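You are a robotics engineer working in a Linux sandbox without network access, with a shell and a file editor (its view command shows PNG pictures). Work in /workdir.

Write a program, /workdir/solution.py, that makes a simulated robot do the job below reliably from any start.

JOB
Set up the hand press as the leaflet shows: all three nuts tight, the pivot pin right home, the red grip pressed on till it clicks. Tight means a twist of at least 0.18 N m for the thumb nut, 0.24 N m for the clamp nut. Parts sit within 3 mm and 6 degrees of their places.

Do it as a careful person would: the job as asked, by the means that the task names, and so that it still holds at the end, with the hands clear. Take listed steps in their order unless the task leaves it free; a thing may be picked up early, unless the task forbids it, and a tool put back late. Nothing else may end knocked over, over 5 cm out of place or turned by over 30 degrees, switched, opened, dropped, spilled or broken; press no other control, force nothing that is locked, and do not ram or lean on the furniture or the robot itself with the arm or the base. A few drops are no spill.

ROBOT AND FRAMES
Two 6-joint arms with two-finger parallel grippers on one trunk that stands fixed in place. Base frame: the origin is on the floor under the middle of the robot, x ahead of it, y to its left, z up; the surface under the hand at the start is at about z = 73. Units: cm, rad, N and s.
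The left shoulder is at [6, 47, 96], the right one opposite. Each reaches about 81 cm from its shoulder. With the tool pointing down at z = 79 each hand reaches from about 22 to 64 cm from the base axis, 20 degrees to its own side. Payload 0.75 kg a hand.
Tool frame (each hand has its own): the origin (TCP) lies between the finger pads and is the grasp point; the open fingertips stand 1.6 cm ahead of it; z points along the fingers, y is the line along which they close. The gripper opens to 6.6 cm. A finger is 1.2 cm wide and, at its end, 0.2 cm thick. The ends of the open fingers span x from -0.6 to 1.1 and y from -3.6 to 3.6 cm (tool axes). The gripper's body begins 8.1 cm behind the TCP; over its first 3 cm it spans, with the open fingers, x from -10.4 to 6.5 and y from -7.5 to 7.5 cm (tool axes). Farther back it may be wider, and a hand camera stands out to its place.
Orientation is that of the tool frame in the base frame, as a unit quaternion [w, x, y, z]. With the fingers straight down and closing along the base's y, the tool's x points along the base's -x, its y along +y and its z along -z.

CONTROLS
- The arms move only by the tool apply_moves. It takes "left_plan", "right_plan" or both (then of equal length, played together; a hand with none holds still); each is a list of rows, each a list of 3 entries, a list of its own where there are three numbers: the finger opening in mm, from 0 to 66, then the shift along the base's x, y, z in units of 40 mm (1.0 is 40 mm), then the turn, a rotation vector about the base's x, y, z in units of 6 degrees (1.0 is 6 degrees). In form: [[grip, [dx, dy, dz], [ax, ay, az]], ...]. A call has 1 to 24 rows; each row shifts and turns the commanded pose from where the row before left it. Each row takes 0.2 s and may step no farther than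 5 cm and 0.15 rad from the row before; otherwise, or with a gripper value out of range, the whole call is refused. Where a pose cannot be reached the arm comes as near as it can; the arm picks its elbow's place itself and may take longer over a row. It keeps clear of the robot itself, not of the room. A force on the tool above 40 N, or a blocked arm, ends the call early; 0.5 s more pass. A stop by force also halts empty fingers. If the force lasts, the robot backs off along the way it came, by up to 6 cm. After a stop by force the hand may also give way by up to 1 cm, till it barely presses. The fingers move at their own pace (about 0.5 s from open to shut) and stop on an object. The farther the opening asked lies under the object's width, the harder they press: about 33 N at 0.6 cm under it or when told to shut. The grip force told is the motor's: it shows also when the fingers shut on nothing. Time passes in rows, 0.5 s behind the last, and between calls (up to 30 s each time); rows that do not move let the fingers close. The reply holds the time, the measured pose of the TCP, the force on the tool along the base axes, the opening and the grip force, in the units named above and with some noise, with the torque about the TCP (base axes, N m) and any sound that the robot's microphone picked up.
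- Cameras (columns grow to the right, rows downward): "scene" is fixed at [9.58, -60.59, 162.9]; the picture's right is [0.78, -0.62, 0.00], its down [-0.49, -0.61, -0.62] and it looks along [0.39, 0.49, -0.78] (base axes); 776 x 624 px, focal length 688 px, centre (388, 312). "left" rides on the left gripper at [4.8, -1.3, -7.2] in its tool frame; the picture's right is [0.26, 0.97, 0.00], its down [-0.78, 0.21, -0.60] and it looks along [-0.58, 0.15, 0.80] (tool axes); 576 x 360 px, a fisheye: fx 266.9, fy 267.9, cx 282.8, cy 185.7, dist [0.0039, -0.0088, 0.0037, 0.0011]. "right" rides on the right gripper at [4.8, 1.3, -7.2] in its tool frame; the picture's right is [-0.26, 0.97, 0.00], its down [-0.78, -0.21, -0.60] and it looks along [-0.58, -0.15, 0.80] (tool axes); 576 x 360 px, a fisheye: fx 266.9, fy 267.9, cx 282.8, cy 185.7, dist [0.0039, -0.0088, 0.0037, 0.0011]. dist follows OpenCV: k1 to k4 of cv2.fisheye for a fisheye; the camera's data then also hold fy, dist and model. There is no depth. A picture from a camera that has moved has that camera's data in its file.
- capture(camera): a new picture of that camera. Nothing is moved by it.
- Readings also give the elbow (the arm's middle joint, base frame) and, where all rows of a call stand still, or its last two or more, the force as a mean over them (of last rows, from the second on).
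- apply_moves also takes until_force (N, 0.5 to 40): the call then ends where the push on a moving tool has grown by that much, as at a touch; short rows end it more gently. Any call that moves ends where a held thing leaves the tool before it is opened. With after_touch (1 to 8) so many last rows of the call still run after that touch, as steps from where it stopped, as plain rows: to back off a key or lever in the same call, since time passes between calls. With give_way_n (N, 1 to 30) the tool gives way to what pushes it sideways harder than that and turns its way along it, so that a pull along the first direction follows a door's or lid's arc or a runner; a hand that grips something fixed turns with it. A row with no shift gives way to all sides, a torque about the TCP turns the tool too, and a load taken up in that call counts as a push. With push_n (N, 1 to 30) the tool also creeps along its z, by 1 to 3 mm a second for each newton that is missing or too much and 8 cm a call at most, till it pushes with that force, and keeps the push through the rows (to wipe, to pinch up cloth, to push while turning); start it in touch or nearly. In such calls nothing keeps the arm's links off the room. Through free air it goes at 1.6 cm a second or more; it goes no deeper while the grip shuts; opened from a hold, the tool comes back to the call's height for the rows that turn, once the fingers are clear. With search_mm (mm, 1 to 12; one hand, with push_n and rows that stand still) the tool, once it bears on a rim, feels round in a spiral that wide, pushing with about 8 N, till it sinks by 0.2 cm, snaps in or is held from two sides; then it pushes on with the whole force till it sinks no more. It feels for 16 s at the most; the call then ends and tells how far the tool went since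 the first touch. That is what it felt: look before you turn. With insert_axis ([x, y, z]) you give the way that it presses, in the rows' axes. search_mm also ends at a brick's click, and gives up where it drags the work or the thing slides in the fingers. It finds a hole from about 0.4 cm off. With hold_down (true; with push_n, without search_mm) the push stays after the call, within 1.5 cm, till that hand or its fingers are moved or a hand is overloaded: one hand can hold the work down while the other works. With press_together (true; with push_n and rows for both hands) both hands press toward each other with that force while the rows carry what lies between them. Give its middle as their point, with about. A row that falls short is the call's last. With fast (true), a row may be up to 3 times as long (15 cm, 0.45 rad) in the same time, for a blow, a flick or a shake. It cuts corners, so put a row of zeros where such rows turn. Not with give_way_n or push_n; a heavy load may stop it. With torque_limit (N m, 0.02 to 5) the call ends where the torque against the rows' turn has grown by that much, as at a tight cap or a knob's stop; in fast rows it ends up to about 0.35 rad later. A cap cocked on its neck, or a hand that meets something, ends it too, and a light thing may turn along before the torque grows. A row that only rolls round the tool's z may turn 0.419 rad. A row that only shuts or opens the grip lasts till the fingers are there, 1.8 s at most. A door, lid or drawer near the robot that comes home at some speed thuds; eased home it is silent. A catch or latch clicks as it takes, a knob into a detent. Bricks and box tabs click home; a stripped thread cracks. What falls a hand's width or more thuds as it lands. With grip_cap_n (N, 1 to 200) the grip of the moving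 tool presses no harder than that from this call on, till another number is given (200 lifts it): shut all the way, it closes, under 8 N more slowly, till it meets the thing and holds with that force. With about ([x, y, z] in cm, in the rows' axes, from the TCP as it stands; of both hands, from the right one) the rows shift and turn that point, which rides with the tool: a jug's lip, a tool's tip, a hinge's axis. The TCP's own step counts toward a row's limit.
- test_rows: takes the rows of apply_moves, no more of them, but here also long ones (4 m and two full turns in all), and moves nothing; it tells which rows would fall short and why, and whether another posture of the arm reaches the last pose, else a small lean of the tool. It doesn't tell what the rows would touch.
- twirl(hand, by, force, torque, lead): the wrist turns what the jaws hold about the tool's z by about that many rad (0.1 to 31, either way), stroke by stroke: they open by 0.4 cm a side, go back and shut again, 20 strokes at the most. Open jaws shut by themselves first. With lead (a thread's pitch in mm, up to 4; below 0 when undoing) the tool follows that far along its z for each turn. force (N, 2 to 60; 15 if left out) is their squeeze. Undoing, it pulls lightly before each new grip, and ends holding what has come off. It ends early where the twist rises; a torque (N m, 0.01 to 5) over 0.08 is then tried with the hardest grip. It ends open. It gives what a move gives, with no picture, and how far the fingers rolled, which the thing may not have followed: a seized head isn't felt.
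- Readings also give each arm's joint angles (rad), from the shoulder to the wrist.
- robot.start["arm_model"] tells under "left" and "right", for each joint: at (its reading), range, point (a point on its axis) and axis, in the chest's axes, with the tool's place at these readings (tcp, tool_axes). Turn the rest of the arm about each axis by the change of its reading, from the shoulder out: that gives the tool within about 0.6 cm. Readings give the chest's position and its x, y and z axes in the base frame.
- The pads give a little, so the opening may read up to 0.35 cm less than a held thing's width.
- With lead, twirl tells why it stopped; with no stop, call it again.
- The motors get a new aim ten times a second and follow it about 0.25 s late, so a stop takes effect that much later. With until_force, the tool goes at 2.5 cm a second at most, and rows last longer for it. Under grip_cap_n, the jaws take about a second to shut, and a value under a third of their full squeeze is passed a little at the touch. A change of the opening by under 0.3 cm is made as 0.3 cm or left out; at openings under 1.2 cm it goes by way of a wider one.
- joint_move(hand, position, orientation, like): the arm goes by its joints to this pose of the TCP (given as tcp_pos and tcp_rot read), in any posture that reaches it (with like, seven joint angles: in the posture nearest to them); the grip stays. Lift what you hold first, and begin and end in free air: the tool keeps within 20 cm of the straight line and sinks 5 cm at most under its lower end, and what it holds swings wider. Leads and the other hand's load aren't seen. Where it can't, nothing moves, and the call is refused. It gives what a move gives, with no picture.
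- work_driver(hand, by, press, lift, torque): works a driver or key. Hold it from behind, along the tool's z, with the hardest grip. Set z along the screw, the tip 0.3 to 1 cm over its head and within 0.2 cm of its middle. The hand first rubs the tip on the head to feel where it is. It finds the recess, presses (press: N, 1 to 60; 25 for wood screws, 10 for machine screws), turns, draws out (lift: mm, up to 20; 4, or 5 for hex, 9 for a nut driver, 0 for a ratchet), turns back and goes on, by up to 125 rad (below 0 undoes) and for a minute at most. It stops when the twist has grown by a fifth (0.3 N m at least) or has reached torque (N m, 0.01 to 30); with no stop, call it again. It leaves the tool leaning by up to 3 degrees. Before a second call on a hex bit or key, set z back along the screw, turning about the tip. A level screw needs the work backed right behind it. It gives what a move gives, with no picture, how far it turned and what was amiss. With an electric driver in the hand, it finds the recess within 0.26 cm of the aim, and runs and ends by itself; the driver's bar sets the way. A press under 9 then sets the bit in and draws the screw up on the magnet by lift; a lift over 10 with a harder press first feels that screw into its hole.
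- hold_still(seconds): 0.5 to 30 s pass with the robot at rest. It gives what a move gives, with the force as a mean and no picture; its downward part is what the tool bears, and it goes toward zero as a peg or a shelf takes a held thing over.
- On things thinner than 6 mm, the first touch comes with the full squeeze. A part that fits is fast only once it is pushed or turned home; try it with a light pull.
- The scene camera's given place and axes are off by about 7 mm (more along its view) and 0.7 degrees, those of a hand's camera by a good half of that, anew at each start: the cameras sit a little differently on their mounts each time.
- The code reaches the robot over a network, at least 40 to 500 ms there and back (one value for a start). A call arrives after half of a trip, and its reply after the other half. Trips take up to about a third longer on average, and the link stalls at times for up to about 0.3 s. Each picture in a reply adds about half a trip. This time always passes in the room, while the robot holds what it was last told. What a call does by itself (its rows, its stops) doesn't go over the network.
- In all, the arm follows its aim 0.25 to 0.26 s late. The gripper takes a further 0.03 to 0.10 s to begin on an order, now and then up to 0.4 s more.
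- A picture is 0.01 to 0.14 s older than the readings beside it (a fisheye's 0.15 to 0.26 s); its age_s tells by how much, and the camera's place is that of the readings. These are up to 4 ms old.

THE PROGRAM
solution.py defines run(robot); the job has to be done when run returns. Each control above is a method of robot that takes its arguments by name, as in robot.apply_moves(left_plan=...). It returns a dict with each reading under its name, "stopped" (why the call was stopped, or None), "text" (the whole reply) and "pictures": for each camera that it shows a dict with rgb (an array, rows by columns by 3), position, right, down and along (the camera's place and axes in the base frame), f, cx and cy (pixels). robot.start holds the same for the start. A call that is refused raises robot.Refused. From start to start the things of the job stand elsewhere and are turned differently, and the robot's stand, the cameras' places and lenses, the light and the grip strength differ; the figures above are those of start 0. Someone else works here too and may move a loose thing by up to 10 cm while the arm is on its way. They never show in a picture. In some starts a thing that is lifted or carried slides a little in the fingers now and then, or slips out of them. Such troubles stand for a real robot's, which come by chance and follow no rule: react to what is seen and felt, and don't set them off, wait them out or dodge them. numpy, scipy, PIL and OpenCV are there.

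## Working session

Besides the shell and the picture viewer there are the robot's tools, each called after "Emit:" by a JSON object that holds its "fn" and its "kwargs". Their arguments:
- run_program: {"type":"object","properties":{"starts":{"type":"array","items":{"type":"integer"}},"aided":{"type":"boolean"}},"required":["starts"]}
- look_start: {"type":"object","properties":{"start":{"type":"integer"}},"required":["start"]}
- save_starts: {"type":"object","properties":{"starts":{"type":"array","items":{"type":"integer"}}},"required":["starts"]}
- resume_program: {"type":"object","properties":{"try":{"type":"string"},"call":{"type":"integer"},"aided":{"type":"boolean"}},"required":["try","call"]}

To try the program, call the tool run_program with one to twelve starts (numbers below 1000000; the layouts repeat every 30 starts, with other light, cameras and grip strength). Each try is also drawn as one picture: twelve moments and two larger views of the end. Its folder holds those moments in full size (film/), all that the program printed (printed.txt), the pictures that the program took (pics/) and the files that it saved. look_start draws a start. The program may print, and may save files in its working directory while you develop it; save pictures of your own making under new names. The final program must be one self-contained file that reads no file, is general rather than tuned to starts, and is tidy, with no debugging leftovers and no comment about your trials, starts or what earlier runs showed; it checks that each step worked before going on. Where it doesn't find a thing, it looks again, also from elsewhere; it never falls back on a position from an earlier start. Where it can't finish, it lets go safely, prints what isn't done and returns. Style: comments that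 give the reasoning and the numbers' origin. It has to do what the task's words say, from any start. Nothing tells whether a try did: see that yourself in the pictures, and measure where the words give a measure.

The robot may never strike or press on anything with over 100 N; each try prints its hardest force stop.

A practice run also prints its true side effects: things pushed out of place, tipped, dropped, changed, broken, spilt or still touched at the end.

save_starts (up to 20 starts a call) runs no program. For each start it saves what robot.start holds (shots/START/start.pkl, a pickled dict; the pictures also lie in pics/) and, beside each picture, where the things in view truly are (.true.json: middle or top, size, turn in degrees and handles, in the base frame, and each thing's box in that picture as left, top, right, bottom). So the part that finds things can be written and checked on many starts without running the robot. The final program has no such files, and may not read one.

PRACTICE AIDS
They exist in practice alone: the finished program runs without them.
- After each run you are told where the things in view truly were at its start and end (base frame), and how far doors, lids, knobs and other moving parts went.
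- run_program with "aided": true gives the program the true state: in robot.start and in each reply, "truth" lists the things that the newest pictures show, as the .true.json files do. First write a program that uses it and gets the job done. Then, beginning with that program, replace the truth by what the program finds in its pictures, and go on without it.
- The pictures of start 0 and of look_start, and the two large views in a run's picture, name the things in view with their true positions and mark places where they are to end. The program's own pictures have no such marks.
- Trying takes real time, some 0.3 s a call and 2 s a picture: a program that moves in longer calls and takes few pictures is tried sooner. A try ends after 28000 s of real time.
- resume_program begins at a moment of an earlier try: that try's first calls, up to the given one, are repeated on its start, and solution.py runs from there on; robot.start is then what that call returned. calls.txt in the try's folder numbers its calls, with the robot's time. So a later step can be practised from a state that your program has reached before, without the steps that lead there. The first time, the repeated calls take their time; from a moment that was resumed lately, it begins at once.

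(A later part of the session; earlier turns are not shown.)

Emit:
{"fn": "run_program", "kwargs": {"starts": [151,153,156,163,155,157,161,166,168,171,174,178], "aided": true}}

```text
start 151: the program ran to its end; ended at 2978 s after 1655 calls; force stops 0; side effects: none; picture: runs/044_start151/film.png
truly, at the start (base frame, cm): lower die middle [29.2, -8.3, 75.1], turned 48.0 degrees; guide fence middle [26.9, 15.0, 73.6], turned 85.0 degrees; square spacer middle [54.6, 13.6, 76.6], turned -11.0 degrees; press head middle [66.3, 16.7, 77.8], turned 34.0 degrees; thick washer middle [34.5, 18.5, 74.9], turned -90.0 degrees; return spring middle [51.4, -27.9, 75.0], turned -166.0 degrees; press ram middle [61.9, -29.4, 78.5], turned 24.0 degrees; press lever middle [53.3, -21.8, 77.6], turned -85.0 degrees; pivot pin middle [34.5, -26.1, 75.5], turned -37.0 degrees; thumb nut middle [38.7, 12.5, 74.5], turned -20.0 degrees; thumb nut middle [49.3, -8.2, 74.5], turned -3.0 degrees; clamp nut middle [34.4, 36.8, 74.9], turned -48.0 degrees; lever grip middle [38.3, -15.2, 77.1], turned 178.0 degrees; press work board middle [45.5, 2.5, 75.4], turned -90.0 degrees; press base middle [50.5, 2.5, 82.5], turned -90.0 degrees
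truly, at the end (base frame, cm): lower die middle [45.4, 2.2, 76.0], turned 95.0 degrees; guide fence middle [49.0, 2.1, 76.5], turned -91.0 degrees; square spacer middle [55.8, 2.2, 78.6], turned -1.0 degrees; press head middle [50.5, 2.3, 85.7], turned -91.0 degrees; thick washer middle [55.9, 2.1, 90.0], turned -87.0 degrees; return spring middle [45.3, 2.4, 85.3], turned -72.0 degrees; press ram middle [45.4, 2.4, 83.0], turned 44.0 degrees; press lever middle [46.9, 2.4, 91.3], turned -92.0 degrees; pivot pin middle [50.1, 1.8, 88.5], turned 0.0 degrees; thumb nut middle [48.9, -2.8, 77.7], turned -49.0 degrees; thumb nut middle [49.0, 7.2, 77.7], turned -52.0 degrees; clamp nut middle [55.8, 2.2, 91.2], turned 42.0 degrees; lever grip middle [43.5, 2.5, 94.3], turned -134.0 degrees
Setback: no free way for the arm.
The press is set up.

start 153: the program ran to its end; ended at 3941 s after 2049 calls; force stops 0; side effects: none; picture: runs/044_start153/film.png
truly, at the start (base frame, cm): lower die middle [42.2, -37.2, 75.1], turned 31.0 degrees; guide fence middle [38.0, -1.5, 74.5], turned 64.0 degrees; square spacer middle [66.2, 18.6, 76.6], turned -161.0 degrees; press head middle [60.3, 27.9, 78.2], turned -76.0 degrees; thick washer middle [39.5, 13.5, 74.9], turned -90.0 degrees; return spring middle [59.5, -13.7, 75.0], turned -15.0 degrees; press ram middle [56.0, -34.3, 78.5], turned 47.0 degrees; press lever middle [58.3, -26.8, 77.6], turned -85.0 degrees; pivot pin middle [39.5, -31.1, 75.5], turned -44.0 degrees; thumb nut middle [51.7, 11.3, 74.5], turned 126.0 degrees; thumb nut middle [42.9, -13.5, 74.5], turned -45.0 degrees; clamp nut middle [37.5, 28.5, 74.9], turned -36.0 degrees; lever grip middle [45.5, -22.4, 77.1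], turned 144.0 degrees; press work board middle [50.5, -2.5, 75.4], turned -90.0 degrees; press base middle [55.5, -2.5, 82.5], turned -90.0 degrees
truly, at the end (base frame, cm): lower die middle [50.7, -2.2, 76.0], turned 75.0 degrees; guide fence middle [54.2, -2.4, 76.5], turned 88.0 degrees; square spacer middle [61.1, -2.6, 78.6], turned 87.0 degrees; press head middle [55.8, -2.3, 85.7], turned -93.0 degrees; thick washer middle [61.2, -2.7, 90.0], turned -91.0 degrees; return spring middle [50.7, -2.0, 85.3], turned 2.0 degrees; press ram middle [50.6, -2.0, 83.0], turned 51.0 degrees; press lever middle [52.2, -2.1, 91.3], turned -94.0 degrees; pivot pin middle [55.4, -2.8, 88.5], turned -8.0 degrees; thumb nut middle [54.0, -7.4, 77.7], turned 116.0 degrees; thumb nut middle [54.4, 2.6, 77.7], turned 8.0 degrees; clamp nut middle [61.1, -2.6, 91.2], turned -15.0 degrees; lever grip middle [48.8, -1.8, 94.3], turned 118.0 degrees
Setback: the fence slipped out.
Setback: the clamp nut isn't between the fingers.
The press is set up.

start 156: the program ran to its end; ended at 3553 s after 2105 calls; force stops 0; side effects: none; picture: runs/044_start156/film.png
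truly, at the start (base frame, cm): lower die middle [35.2, -33.5, 75.1], turned -170.0 degrees; guide fence middle [36.6, 3.8, 74.5], turned 78.0 degrees; square spacer middle [68.7, 12.9, 76.3], turned -133.0 degrees; press head middle [56.9, 26.3, 78.2], turned -108.0 degrees; thick washer middle [39.5, 13.5, 74.9], turned -90.0 degrees; return spring middle [64.7, -21.2, 75.0], turned 96.0 degrees; press ram middle [56.2, -13.4, 78.5], turned 54.0 degrees; press lever middle [58.3, -26.8, 77.6], turned -85.0 degrees; pivot pin middle [39.5, -31.1, 75.5], turned -37.0 degrees; thumb nut middle [54.0, 14.7, 74.5], turned 128.0 degrees; thumb nut middle [48.5, -13.2, 74.5], turned 106.0 degrees; clamp nut middle [39.7, 19.7, 74.9], turned -178.0 degrees; lever grip middle [47.8, -30.1, 77.1], turned -44.0 degrees; press work board middle [50.5, -2.5, 75.4], turned -90.0 degrees; press base middle [55.5, -2.5, 82.5], turned -90.0 degrees
truly, at the end (base frame, cm): lower die middle [50.5, -2.0, 76.0], turned -2.0 degrees; guide fence middle [54.1, -2.1, 76.5], turned 88.0 degrees; square spacer middle [61.0, -2.3, 78.6], turned 178.0 degrees; press head middle [55.6, -2.1, 85.7], turned -92.0 degrees; thick washer middle [61.0, -2.3, 90.0], turned -92.0 degrees; return spring middle [50.6, -1.9, 85.3], turned 110.0 degrees; press ram middle [50.5, -1.8, 83.0], turned 66.0 degrees; press lever middle [52.0, -1.9, 91.3], turned -94.0 degrees; pivot pin middle [55.2, -2.5, 88.5], turned -6.0 degrees; thumb nut middle [54.0, -7.1, 77.7], turned 59.0 degrees; thumb nut middle [54.2, 2.9, 77.7], turned 49.0 degrees; clamp nut middle [61.0, -2.3, 91.2], turned -171.0 degrees; lever grip middle [48.6, -1.6, 94.3], turned -58.0 degrees
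The press is set up.

start 163: the program ran to its end; ended at 3117 s after 1734 calls; force stops 3, the hardest at 40 N; side effects: none; picture: runs/044_start163/film.png
truly, at the start (base frame, cm): lower die middle [35.1, 10.1, 75.1], turned 108.0 degrees; guide fence middle [30.5, -1.9, 74.5], turned -68.0 degrees; square spacer middle [67.2, 14.0, 74.6], turned -8.0 degrees; press head middle [54.8, 24.2, 78.2], turned -101.0 degrees; thick washer middle [34.5, 18.5, 74.9], turned -90.0 degrees; return spring middle [59.7, -12.1, 75.0], turned -176.0 degrees; press ram middle [66.7, -33.9, 74.9], turned 72.0 degrees; press lever middle [53.3, -21.8, 77.6], turned -85.0 degrees; pivot pin middle [34.5, -26.1, 75.5], turned -38.0 degrees; thumb nut middle [50.4, 16.9, 74.5], turned -53.0 degrees; thumb nut middle [46.9, -12.5, 74.5], turned 86.0 degrees; clamp nut middle [33.8, 35.8, 74.9], turned -70.0 degrees; lever grip middle [41.8, -18.6, 77.1], turned -97.0 degrees; press work board middle [45.5, 2.5, 75.4], turned -90.0 degrees; press base middle [50.5, 2.5, 82.5], turned -90.0 degrees
truly, at the end (base frame, cm): lower die middle [45.4, 2.5, 76.0], turned 142.0 degrees; guide fence middle [48.9, 2.6, 76.5], turned -90.0 degrees; square spacer middle [55.9, 2.5, 78.6], turned 90.0 degrees; press head middle [50.6, 2.5, 85.7], turned -91.0 degrees; thick washer middle [55.9, 2.4, 90.0], turned 56.0 degrees; return spring middle [45.4, 2.6, 85.3], turned -163.0 degrees; press ram middle [45.5, 2.5, 83.0], turned 1.0 degrees; press lever middle [47.0, 2.6, 91.3], turned -92.0 degrees; pivot pin middle [50.1, 2.0, 88.5], turned 11.0 degrees; thumb nut middle [49.0, -2.5, 77.7], turned -96.0 degrees; thumb nut middle [49.0, 7.5, 77.7],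 turned 123.0 degrees; clamp nut middle [55.9, 2.5, 91.2], turned 33.0 degrees; lever grip middle [43.6, 2.7, 94.3], turned -55.0 degrees
Setback: no free way for the arm.
Setback: the ram is no longer where it was.
The press is set up.

start 155: the program ran to its end; ended at 3539 s after 1953 calls; force stops 0; side effects: none; picture: runs/044_start155/film.png
truly, at the start (base frame, cm): lower die middle [26.8, -6.7, 74.3], turned 90.0 degrees; guide fence middle [33.6, 7.7, 74.5], turned 131.0 degrees; square spacer middle [66.6, 12.9, 74.6], turned -61.0 degrees; press head middle [56.7, 33.3, 78.2], turned 109.0 degrees; thick washer middle [34.5, 18.5, 74.9], turned -90.0 degrees; return spring middle [58.8, -7.6, 75.0], turned -73.0 degrees; press ram middle [52.1, -12.7, 78.5], turned 25.0 degrees; press lever middle [53.3, -21.8, 77.6], turned -85.0 degrees; pivot pin middle [34.5, -26.1, 75.5], turned -39.0 degrees; thumb nut middle [50.4, 12.6, 74.5], turned -17.0 degrees; thumb nut middle [42.3, -9.2, 74.5], turned 103.0 degrees; clamp nut middle [27.9, 17.6, 74.6], turned -134.0 degrees; lever grip middle [39.5, -15.5, 77.1], turned 67.0 degrees; press work board middle [45.5, 2.5, 75.4], turned -90.0 degrees; press base middle [50.5, 2.5, 82.5], turned -90.0 degrees
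truly, at the end (base frame, cm): lower die middle [45.7, 2.6, 76.0], turned -137.0 degrees; guide fence middle [49.3, 2.5, 76.5], turned 88.0 degrees; square spacer middle [56.2, 2.3, 78.6], turned -2.0 degrees; press head middle [50.9, 2.6, 85.7], turned -93.0 degrees; thick washer middle [56.3, 2.3, 90.0], turned 19.0 degrees; return spring middle [45.8, 2.9, 85.3], turned 62.0 degrees; press ram middle [45.8, 2.9, 83.0], turned -26.0 degrees; press lever middle [47.3, 2.9, 91.3], turned -94.0 degrees; pivot pin middle [50.4, 2.2, 88.5], turned 178.0 degrees; thumb nut middle [49.4, 7.5, 77.7], turned -83.0 degrees; thumb nut middle [49.2, -2.5, 77.7], turned 91.0 degrees; clamp nut middle [56.2, 2.4, 91.2], turned -57.0 degrees; lever grip middle [43.9, 3.1, 94.3], turned 118.0 degrees; leaflet middle [75.2, -27.3, 86.3], turned -94.0 degrees
Setback: the ram is no longer where it was.
Setback: the spring sticks on its way home.
Setback: the pivot pin isn't right home.
The press is set up.

start 157: the program ran to its end; ended at 2616 s after 1559 calls; force stops 0; side effects: none; picture: runs/044_start157/film.png
truly, at the start (base frame, cm): lower die middle [43.1, 8.3, 75.1], turned -80.0 degrees; guide fence middle [23.1, -20.1, 74.3], turned -80.0 degrees; square spacer middle [52.0, 29.5, 76.6], turned -112.0 degrees; press head middle [52.6, 16.9, 78.2], turned -77.0 degrees; thick washer middle [29.5, 13.5, 74.9], turned -90.0 degrees; return spring middle [50.9, -39.1, 75.0], turned 100.0 degrees; press ram middle [53.1, -22.8, 78.5], turned -146.0 degrees; press lever middle [48.3, -26.8, 77.6], turned -85.0 degrees; pivot pin middle [29.5, -31.1, 75.5], turned -38.0 degrees; thumb nut middle [37.8, 14.4, 74.5], turned -97.0 degrees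; thumb nut middle [35.4, -21.0, 74.5], turned -18.0 degrees; clamp nut middle [32.1, 18.4, 74.9], turned -90.0 degrees; lever grip middle [36.0, -29.1, 77.1], turned -10.0 degrees; press base middle [45.5, -2.5, 82.5], turned -90.0 degrees; press work board middle [40.5, -2.5, 75.4], turned -90.0 degrees; leaflet middle [74.1, -25.4, 86.3], turned -93.0 degrees
truly, at the end (base frame, cm): lower die middle [40.5, -2.4, 76.0], turned -51.0 degrees; guide fence middle [44.0, -2.3, 76.5], turned -89.0 degrees; square spacer middle [50.9, -2.3, 78.6], turned -89.0 degrees; press head middle [45.6, -2.3, 85.7], turned -90.0 degrees; thick washer middle [51.0, -2.3, 90.0], turned 0.0 degrees; return spring middle [40.5, -2.3, 85.3], turned 177.0 degrees; press ram middle [40.5, -2.3, 83.0], turned -145.0 degrees; press lever middle [42.0, -2.3, 91.3], turned -91.0 degrees; pivot pin middle [45.2, -2.8, 88.5], turned 12.0 degrees; thumb nut middle [44.0, 2.7, 77.7], turned -164.0 degrees; thumb nut middle [44.1, -7.3, 77.7], turned -92.0 degrees; clamp nut middle [50.9, -2.3, 91.2], turned 7.0 degrees; lever grip middle [38.6, -2.2, 94.3], turned 51.0 degrees; leaflet middle [74.1, -25.4, 86.3], turned -93.0 degrees
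Setback: the pivot pin isn't right home.
The press is set up.

start 161: the program ran to its end; ended at 1780 s after 983 calls; force stops 0; side effects: none; picture: runs/044_start161/film.png
truly, at the start (base frame, cm): lower die middle [37.7, -34.4, 75.1], turned -15.0 degrees; guide fence middle [35.5, 9.7, 74.5], turned 55.0 degrees; square spacer middle [59.0, 16.3, 76.6], turned 33.0 degrees; press head middle [57.9, 28.3, 78.2], turned -151.0 degrees; thick washer middle [34.5, 18.5, 74.9], turned -90.0 degrees; return spring middle [65.2, -14.2, 74.0], turned -83.0 degrees; press ram middle [57.6, -34.3, 78.5], turned -118.0 degrees; press lever middle [53.3, -21.8, 77.6], turned -85.0 degrees; pivot pin middle [34.5, -26.1, 75.5], turned -44.0 degrees; thumb nut middle [40.8, 19.0, 74.5], turned 121.0 degrees; thumb nut middle [46.0, -10.4, 74.5], turned 166.0 degrees; clamp nut middle [29.8, 31.8, 74.9], turned -109.0 degrees; lever grip middle [47.8, -17.3, 77.1], turned -87.0 degrees; press work board middle [45.5, 2.5, 75.4], turned -90.0 degrees; press base middle [50.5, 2.5, 82.5], turned -90.0 degrees
truly, at the end (base frame, cm): lower die middle [45.5, 2.7, 76.0], turned 166.0 degrees; guide fence middle [49.0, 2.6, 76.5], turned 89.0 degrees; square spacer middle [56.0, 2.6, 78.6], turned -1.0 degrees; press head middle [50.6, 2.6, 85.6], turned -90.0 degrees; thick washer middle [37.4, 12.8, 74.1], turned 136.0 degrees; return spring middle [65.2, -14.2, 74.0], turned -83.0 degrees; press ram middle [57.6, -34.3, 78.5], turned -118.0 degrees; press lever middle [53.3, -21.8, 77.6], turned -85.0 degrees; pivot pin middle [34.5, -26.1, 75.5], turned -36.0 degrees; thumb nut middle [49.1, 7.6, 77.7], turned 32.0 degrees; thumb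 nut middle [49.0, -2.4, 77.7], turned 150.0 degrees; clamp nut middle [29.8, 31.8, 74.9], turned -109.0 degrees; lever grip middle [47.8, -17.3, 77.1], turned -87.0 degrees
Setback: the left thumb nut is no longer where it was.
Setback: the washer slipped out.
Setback: there is no way to bring the washer to its place.
Setback: there is no way to bring the washer to its place.
Setback: there is no way to bring the washer to its place.
Setback: there is no way to bring the washer to its place.
Setback: there is no way to bring the washer to its place.
Not done: fit the washer; fit the clamp nut; fit the spring; fit the ram; fit the lever; fit the pivot pin; fit the red grip.

start 166: the program ran to its end; ended at 3589 s after 2149 calls; force stops 0; side effects: none; picture: runs/044_start166/film.png
truly, at the start (base frame, cm): lower die middle [49.8, -33.5, 75.1], turned -152.0 degrees; guide fence middle [35.5, -15.1, 74.5], turned 36.0 degrees; square spacer middle [69.7, 13.0, 76.1], turned -148.0 degrees; press head middle [56.4, 29.2, 78.2], turned -37.0 degrees; thick washer middle [39.5, 13.5, 74.9], turned -90.0 degrees; return spring middle [67.0, -41.2, 75.0], turned -38.0 degrees; press ram middle [56.1, -15.1, 78.5], turned 83.0 degrees; press lever middle [58.3, -26.8, 77.6], turned -85.0 degrees; pivot pin middle [39.5, -31.1, 75.5], turned -37.0 degrees; thumb nut middle [43.4, 3.3, 74.5], turned -69.0 degrees; thumb nut middle [44.2, -6.8, 74.5], turned 7.0 degrees; clamp nut middle [38.1, 27.6, 74.9], turned 11.0 degrees; lever grip middle [45.3, -26.9, 77.1], turned -147.0 degrees; press work board middle [50.5, -2.5, 75.4], turned -90.0 degrees; press base middle [55.5, -2.5, 82.5], turned -90.0 degrees
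truly, at the end (base frame, cm): lower die middle [50.7, -2.5, 76.0], turned 168.0 degrees; guide fence middle [54.3, -2.5, 76.5], turned 89.0 degrees; square spacer middle [61.1, -2.7, 78.6], turned 178.0 degrees; press head middle [55.9, -2.5, 85.7], turned -92.0 degrees; thick washer middle [61.3, -2.7, 90.0], turned -88.0 degrees; return spring middle [50.7, -2.4, 85.3], turned -12.0 degrees; press ram middle [50.8, -2.3, 83.0], turned 87.0 degrees; press lever middle [52.3, -2.4, 91.3], turned -93.0 degrees; pivot pin middle [55.4, -3.0, 88.5], turned -2.0 degrees; thumb nut middle [54.2, -7.6, 77.7], turned -111.0 degrees; thumb nut middle [54.4, 2.4, 77.7], turned -62.0 degrees; clamp nut middle [61.2, -2.7, 91.2], turned -122.0 degrees; lever grip middle [48.9, -2.2, 94.3], turned -171.0 degrees
Setback: the spacer sits askew in the fingers.
The press is set up.

start 168: the program ran to its end; ended at 3350 s after 1796 calls; force stops 0; side effects: none; picture: runs/044_start168/film.png
truly, at the start (base frame, cm): lower die middle [33.3, -7.5, 75.1], turned -113.0 degrees; guide fence middle [35.9, 5.2, 74.5], turned 109.0 degrees; square spacer middle [60.5, 23.8, 76.6], turned 4.0 degrees; press head middle [50.2, 26.9, 78.2], turned -94.0 degrees; thick washer middle [34.5, 18.5, 74.9], turned -90.0 degrees; return spring middle [62.2, -12.6, 75.0], turned -126.0 degrees; press ram middle [66.7, -36.0, 75.1], turned -105.0 degrees; press lever middle [53.3, -21.8, 77.6], turned -85.0 degrees; pivot pin middle [34.5, -26.1, 75.5], turned -38.0 degrees; thumb nut middle [45.6, 19.2, 74.5], turned 2.0 degrees; thumb nut middle [41.2, -13.8, 74.5], turned -54.0 degrees; clamp nut middle [29.7, 37.4, 74.9], turned 142.0 degrees; lever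 grip middle [38.5, -23.7, 77.1], turned -73.0 degrees; press base middle [50.5, 2.5, 82.5], turned -90.0 degrees; press work board middle [45.5, 2.5, 75.4], turned -90.0 degrees
truly, at the end (base frame, cm): lower die middle [45.9, 2.6, 76.0], turned -72.0 degrees; guide fence middle [49.5, 2.5, 76.5], turned 89.0 degrees; square spacer middle [56.3, 2.5, 78.6], turned -1.0 degrees; press head middle [51.0, 2.6, 85.7], turned -92.0 degrees; thick washer middle [56.4, 2.5, 90.0], turned -89.0 degrees; return spring middle [45.9, 2.7, 85.3], turned -42.0 degrees; press ram middle [45.9, 2.7, 83.0], turned -114.0 degrees; press lever middle [47.4, 2.8, 91.3], turned -93.0 degrees; pivot pin middle [50.6, 2.2, 88.5], turned 3.0 degrees; thumb nut middle [49.5, 7.6, 77.7], turned -65.0 degrees; thumb nut middle [49.4, -2.4, 77.7], turned -81.0 degrees; clamp nut middle [56.3, 2.5, 91.2], turned -168.0 degrees; lever grip middle [44.0, 3.0, 94.3], turned -22.0 degrees
Setback: the right thumb nut is no longer where it was.
Setback: the fingers don't get round the right thumb nut.
Setback: the head isn't between the fingers.
Setback: the spring sticks on its way home.
Setback: the ram isn't between the fingers.
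The press is set up.

start 171: the program ran to its end; ended at 2238 s after 1259 calls; force stops 1, the hardest at 40 N; side effects: none; picture: runs/044_start171/film.png
truly, at the start (base frame, cm): lower die middle [41.4, -35.4, 75.1], turned -20.0 degrees; guide fence middle [33.3, -11.8, 74.5], turned -111.0 degrees; square spacer middle [52.6, -13.6, 76.6], turned -14.0 degrees; press head middle [52.3, 25.9, 78.2], turned 105.0 degrees; thick washer middle [34.5, 13.5, 74.9], turned -90.0 degrees; return spring middle [53.2, -41.5, 75.0], turned 52.0 degrees; press ram middle [54.3, -31.1, 78.5], turned 105.0 degrees; press lever middle [53.3, -26.8, 77.6], turned -85.0 degrees; pivot pin middle [34.5, -31.2, 75.5], turned -34.0 degrees; thumb nut middle [43.8, 16.3, 74.5], turned 87.0 degrees; thumb nut middle [45.3, -16.7, 74.5], turned 90.0 degrees; clamp nut middle [27.6, 20.7, 74.5], turned -95.0 degrees; lever grip middle [45.8, -29.6, 77.1], turned -172.0 degrees; press work board middle [45.5, -2.5, 75.4], turned -90.0 degrees; press base middle [50.5, -2.5, 82.5], turned -90.0 degrees; leaflet middle [77.7, -31.9, 86.3], turned -95.0 degrees
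truly, at the end (base frame, cm): lower die middle [44.4, -1.4, 76.0], turned -30.0 degrees; guide fence middle [48.0, -1.0, 76.5], turned 95.0 degrees; square spacer middle [54.9, -0.5, 78.6], turned 5.0 degrees; press head middle [49.5, -1.0, 85.6], turned -85.0 degrees; thick washer middle [54.9, -0.5, 90.0], turned 18.0 degrees; return spring middle [53.2, -41.5, 75.0], turned 52.0 degrees; press ram middle [54.3, -31.1, 78.5], turned 105.0 degrees; press lever middle [53.3, -26.7, 77.6], turned -85.0 degrees; pivot pin middle [34.5, -31.1, 75.5], turned -36.0 degrees; thumb nut middle [48.4, -6.1, 77.7], turned 18.0 degrees; thumb nut middle [47.6, 3.9, 77.7], turned 28.0 degrees; clamp nut middle [55.2, -20.4, 74.9], turned 1.0 degrees; lever grip middle [45.8, -29.6, 77.1], turned -172.0 degrees; leaflet middle [77.7, -31.9, 86.3], turned -95.0 degrees
Setback: the die isn't between the fingers.
Setback: the clamp nut isn't between the fingers.
Setback: the clamp nut isn't between the fingers.
Setback: the clamp nut isn't between the fingers.
Setback: the clamp nut isn't seen in its place.
Setback: the clamp nut isn't seen in its place.
Setback: the clamp nut isn't seen in its place.
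Not done: fit the clamp nut; fit the spring; fit the ram; fit the lever; fit the pivot pin; fit the red grip.

start 174: the program ran to its end; ended at 3918 s after 2017 calls; force stops 4, the hardest at 40 N; side effects: press base was pushed out of place; picture: runs/044_start174/film.png
truly, at the start (base frame, cm): lower die middle [43.0, -29.7, 75.1], turned 59.0 degrees; guide fence middle [31.6, 3.9, 74.5], turned 135.0 degrees; square spacer middle [68.1, 11.7, 74.6], turned -173.0 degrees; press head middle [52.2, 29.9, 78.2], turned 85.0 degrees; thick washer middle [34.5, 18.5, 74.9], turned -90.0 degrees; return spring middle [55.7, -26.1, 75.0], turned 111.0 degrees; press ram middle [61.0, -26.5, 78.5], turned 97.0 degrees; press lever middle [53.3, -21.8, 77.6], turned -85.0 degrees; pivot pin middle [34.5, -26.1, 75.5], turned -41.0 degrees; thumb nut middle [44.1, 20.8, 74.5], turned -103.0 degrees; thumb nut middle [46.9, -11.4, 74.5], turned 86.0 degrees; clamp nut middle [38.3, 27.3, 74.9], turned -76.0 degrees; lever grip middle [42.9, -18.0, 77.1], turned -13.0 degrees; press base middle [50.5, 2.5, 82.5], turned -90.0 degrees; press work board middle [45.5, 2.5, 75.4], turned -90.0 degrees; leaflet middle [77.6, -20.9, 86.3], turned -97.0 degrees
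truly, at the end (base frame, cm): lower die middle [47.5, -3.1, 76.0], turned -148.0 degrees; guide fence middle [51.0, -3.9, 76.5], turned 78.0 degrees; square spacer middle [57.6, -5.3, 78.6], turned -12.0 degrees; press head middle [52.5, -4.1, 85.7], turned -104.0 degrees; thick washer middle [57.7, -5.4, 90.0], turned -120.0 degrees; return spring middle [47.5, -2.9, 85.3], turned -165.0 degrees; press ram middle [47.5, -2.8, 83.0], turned 103.0 degrees; press lever middle [49.0, -3.1, 91.3], turned -106.0 degrees; pivot pin middle [52.0, -4.4, 88.5], turned -4.0 degrees; thumb nut middle [52.0, 1.0, 77.7], turned -172.0 degrees; thumb nut middle [49.9, -8.8, 77.7], turned 90.0 degrees; clamp nut middle [57.7, -5.4, 91.2], turned 143.0 degrees; lever grip middle [45.7, -2.2, 94.3], turned -33.0 degrees
Setback: the fingers don't get round the right thumb nut.
Setback: the head isn't seen in its place.
Setback: no free way for the arm.
Setback: no free way for the arm.
Setback: the pivot pin won't go in.
The press is set up.

start 178: the program ran to its end; ended at 2210 s after 1176 calls; force stops 1, the hardest at 40 N; side effects: none; picture: runs/044_start178/film.png
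truly, at the start (base frame, cm): lower die middle [43.9, -32.2, 75.1], turned 23.0 degrees; guide fence middle [32.2, -5.5, 74.5], turned 156.0 degrees; square spacer middle [67.7, 15.0, 74.6], turned -72.0 degrees; press head middle [53.5, 29.1, 78.2], turned -31.0 degrees; thick washer middle [34.5, 18.5, 74.9], turned -90.0 degrees; return spring middle [63.8, -25.2, 74.1], turned -132.0 degrees; press ram middle [57.9, -16.2, 78.5], turned 108.0 degrees; press lever middle [53.3, -21.8, 77.6], turned -85.0 degrees; pivot pin middle [34.5, -26.1, 75.5], turned -42.0 degrees; thumb nut middle [49.3, 14.0, 74.5], turned 59.0 degrees; thumb nut middle [41.4, -18.3, 74.5], turned 95.0 degrees; clamp nut middle [39.1, 31.1, 74.9], turned 23.0 degrees; lever grip middle [45.0, -23.2, 77.1], turned -94.0 degrees; press work board middle [45.5, 2.5, 75.4], turned -90.0 degrees; press base middle [50.5, 2.5, 82.5], turned -90.0 degrees
truly, at the end (base frame, cm): lower die middle [47.1, -1.5, 76.0], turned -167.0 degrees; guide fence middle [50.6, -1.8, 76.5], turned 86.0 degrees; square spacer middle [57.5, -2.1, 78.6], turned 87.0 degrees; press head middle [52.2, -1.9, 85.7], turned -93.0 degrees; thick washer middle [58.9, 15.8, 74.1], turned -174.0 degrees; return spring middle [63.8, -25.2, 74.1], turned -132.0 degrees; press ram middle [57.9, -16.2, 78.5], turned 107.0 degrees; press lever middle [53.3, -21.8, 77.6], turned -85.0 degrees; pivot pin middle [34.5, -26.1, 75.5], turned -36.0 degrees; thumb nut middle [50.9, 3.3, 77.7], turned 28.0 degrees; thumb nut middle [50.3, -6.7, 77.7], turned 132.0 degrees; clamp nut middle [39.1, 31.1, 74.9], turned 23.0 degrees; lever grip middle [45.0, -23.2, 77.1], turned -94.0 degrees
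Setback: the fence sticks on its way home.
Setback: the head isn't seen in its place.
Setback: the washer sits askew in the fingers.
Setback: there is no way to bring the washer to its place.
Setback: there is no way to bring the washer to its place.
Setback: there is no way to bring the washer to its place.
Setback: there is no way to bring the washer to its place.
Setback: there is no way to bring the washer to its place.
Not done: fit the washer; fit the clamp nut; fit the spring; fit the ram; fit the lever; fit the pivot pin; fit the red grip.
```

```bash
cd /workdir && ls && wc -l src/* && cp -r src bak/src_run044; ls runs | tail -14
```

```text
bak
build.sh
dbg
dev
dry
lg
log.txt
pics
py
runs
sheet
shots
solution.py
src
st
start0
tmp
   100 src/a_math.py
    38 src/b_kin.py
   115 src/c_solid.py
    49 src/d_parts.py
   238 src/e_vision.py
   326 src/f_arm.py
   211 src/g_world.py
   150 src/h_eyes.py
   137 src/i_part.py
   246 src/i_seek.py
   379 src/j_hands.py
   107 src/k_fit.py
   134 src/l_nuts.py
    95 src/m_job.py
  2325 total
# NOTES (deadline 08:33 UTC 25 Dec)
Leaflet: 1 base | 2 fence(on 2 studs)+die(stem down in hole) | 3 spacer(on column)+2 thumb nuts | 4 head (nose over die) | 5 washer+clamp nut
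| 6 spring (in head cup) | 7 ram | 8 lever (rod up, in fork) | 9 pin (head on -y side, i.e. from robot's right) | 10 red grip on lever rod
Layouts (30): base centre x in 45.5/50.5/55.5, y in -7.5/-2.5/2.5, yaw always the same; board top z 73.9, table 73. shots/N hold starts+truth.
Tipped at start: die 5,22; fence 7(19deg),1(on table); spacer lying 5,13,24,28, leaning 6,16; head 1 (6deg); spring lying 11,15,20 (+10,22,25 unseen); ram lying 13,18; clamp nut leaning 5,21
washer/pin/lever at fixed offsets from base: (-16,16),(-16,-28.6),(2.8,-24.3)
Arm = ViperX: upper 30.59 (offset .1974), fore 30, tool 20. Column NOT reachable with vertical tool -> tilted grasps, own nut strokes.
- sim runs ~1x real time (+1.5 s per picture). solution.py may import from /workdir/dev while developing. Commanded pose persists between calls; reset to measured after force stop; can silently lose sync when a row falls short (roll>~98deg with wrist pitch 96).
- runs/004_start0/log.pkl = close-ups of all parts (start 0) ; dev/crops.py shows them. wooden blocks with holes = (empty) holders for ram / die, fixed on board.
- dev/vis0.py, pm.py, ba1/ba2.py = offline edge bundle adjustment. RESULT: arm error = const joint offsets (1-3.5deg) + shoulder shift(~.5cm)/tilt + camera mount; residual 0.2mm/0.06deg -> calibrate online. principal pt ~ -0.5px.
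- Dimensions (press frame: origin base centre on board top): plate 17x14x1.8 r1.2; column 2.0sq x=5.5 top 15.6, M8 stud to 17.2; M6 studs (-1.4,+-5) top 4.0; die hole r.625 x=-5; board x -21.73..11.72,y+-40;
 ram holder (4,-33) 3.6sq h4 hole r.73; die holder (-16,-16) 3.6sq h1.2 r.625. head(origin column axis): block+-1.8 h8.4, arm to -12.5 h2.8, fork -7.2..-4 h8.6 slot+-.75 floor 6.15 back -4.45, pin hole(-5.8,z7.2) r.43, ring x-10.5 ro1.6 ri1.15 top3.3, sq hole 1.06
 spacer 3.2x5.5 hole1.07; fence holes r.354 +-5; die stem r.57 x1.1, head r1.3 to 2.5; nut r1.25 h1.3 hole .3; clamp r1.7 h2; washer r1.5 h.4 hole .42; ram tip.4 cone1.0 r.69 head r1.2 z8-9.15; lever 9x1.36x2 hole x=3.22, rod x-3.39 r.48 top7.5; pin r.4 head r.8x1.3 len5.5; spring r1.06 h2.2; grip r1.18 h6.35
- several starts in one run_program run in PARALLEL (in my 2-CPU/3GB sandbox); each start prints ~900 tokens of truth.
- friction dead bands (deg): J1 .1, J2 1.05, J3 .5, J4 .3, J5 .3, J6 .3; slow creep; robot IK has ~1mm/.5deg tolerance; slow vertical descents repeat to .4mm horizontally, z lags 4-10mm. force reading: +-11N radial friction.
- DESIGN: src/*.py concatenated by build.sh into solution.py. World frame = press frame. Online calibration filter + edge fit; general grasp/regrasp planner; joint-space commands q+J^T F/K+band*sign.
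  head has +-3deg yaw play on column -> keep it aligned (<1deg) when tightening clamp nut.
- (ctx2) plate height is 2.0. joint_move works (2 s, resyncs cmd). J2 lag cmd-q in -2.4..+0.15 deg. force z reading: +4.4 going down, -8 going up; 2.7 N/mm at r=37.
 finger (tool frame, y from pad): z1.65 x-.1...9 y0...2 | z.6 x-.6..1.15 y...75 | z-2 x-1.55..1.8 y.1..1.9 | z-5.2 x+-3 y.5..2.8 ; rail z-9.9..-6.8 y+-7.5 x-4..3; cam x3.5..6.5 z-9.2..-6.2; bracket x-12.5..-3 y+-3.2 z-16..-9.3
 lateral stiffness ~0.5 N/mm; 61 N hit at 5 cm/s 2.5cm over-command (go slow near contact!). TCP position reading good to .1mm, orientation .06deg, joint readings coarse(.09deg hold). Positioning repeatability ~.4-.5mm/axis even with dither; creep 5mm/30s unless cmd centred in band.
 camera reading = TCP reading*MOUNT + constant base-frame offset (~1mm, per arm/start) -> running median. build.sh: src/*.py -> dev/core.py ; ./build.sh dev/x.py -> solution.py with x appended; ./build.sh final
043_start142
043_start145
044_start151
044_start153
044_start155
044_start156
044_start157
044_start161
044_start163
044_start166
044_start168
044_start171
044_start174
044_start178
```

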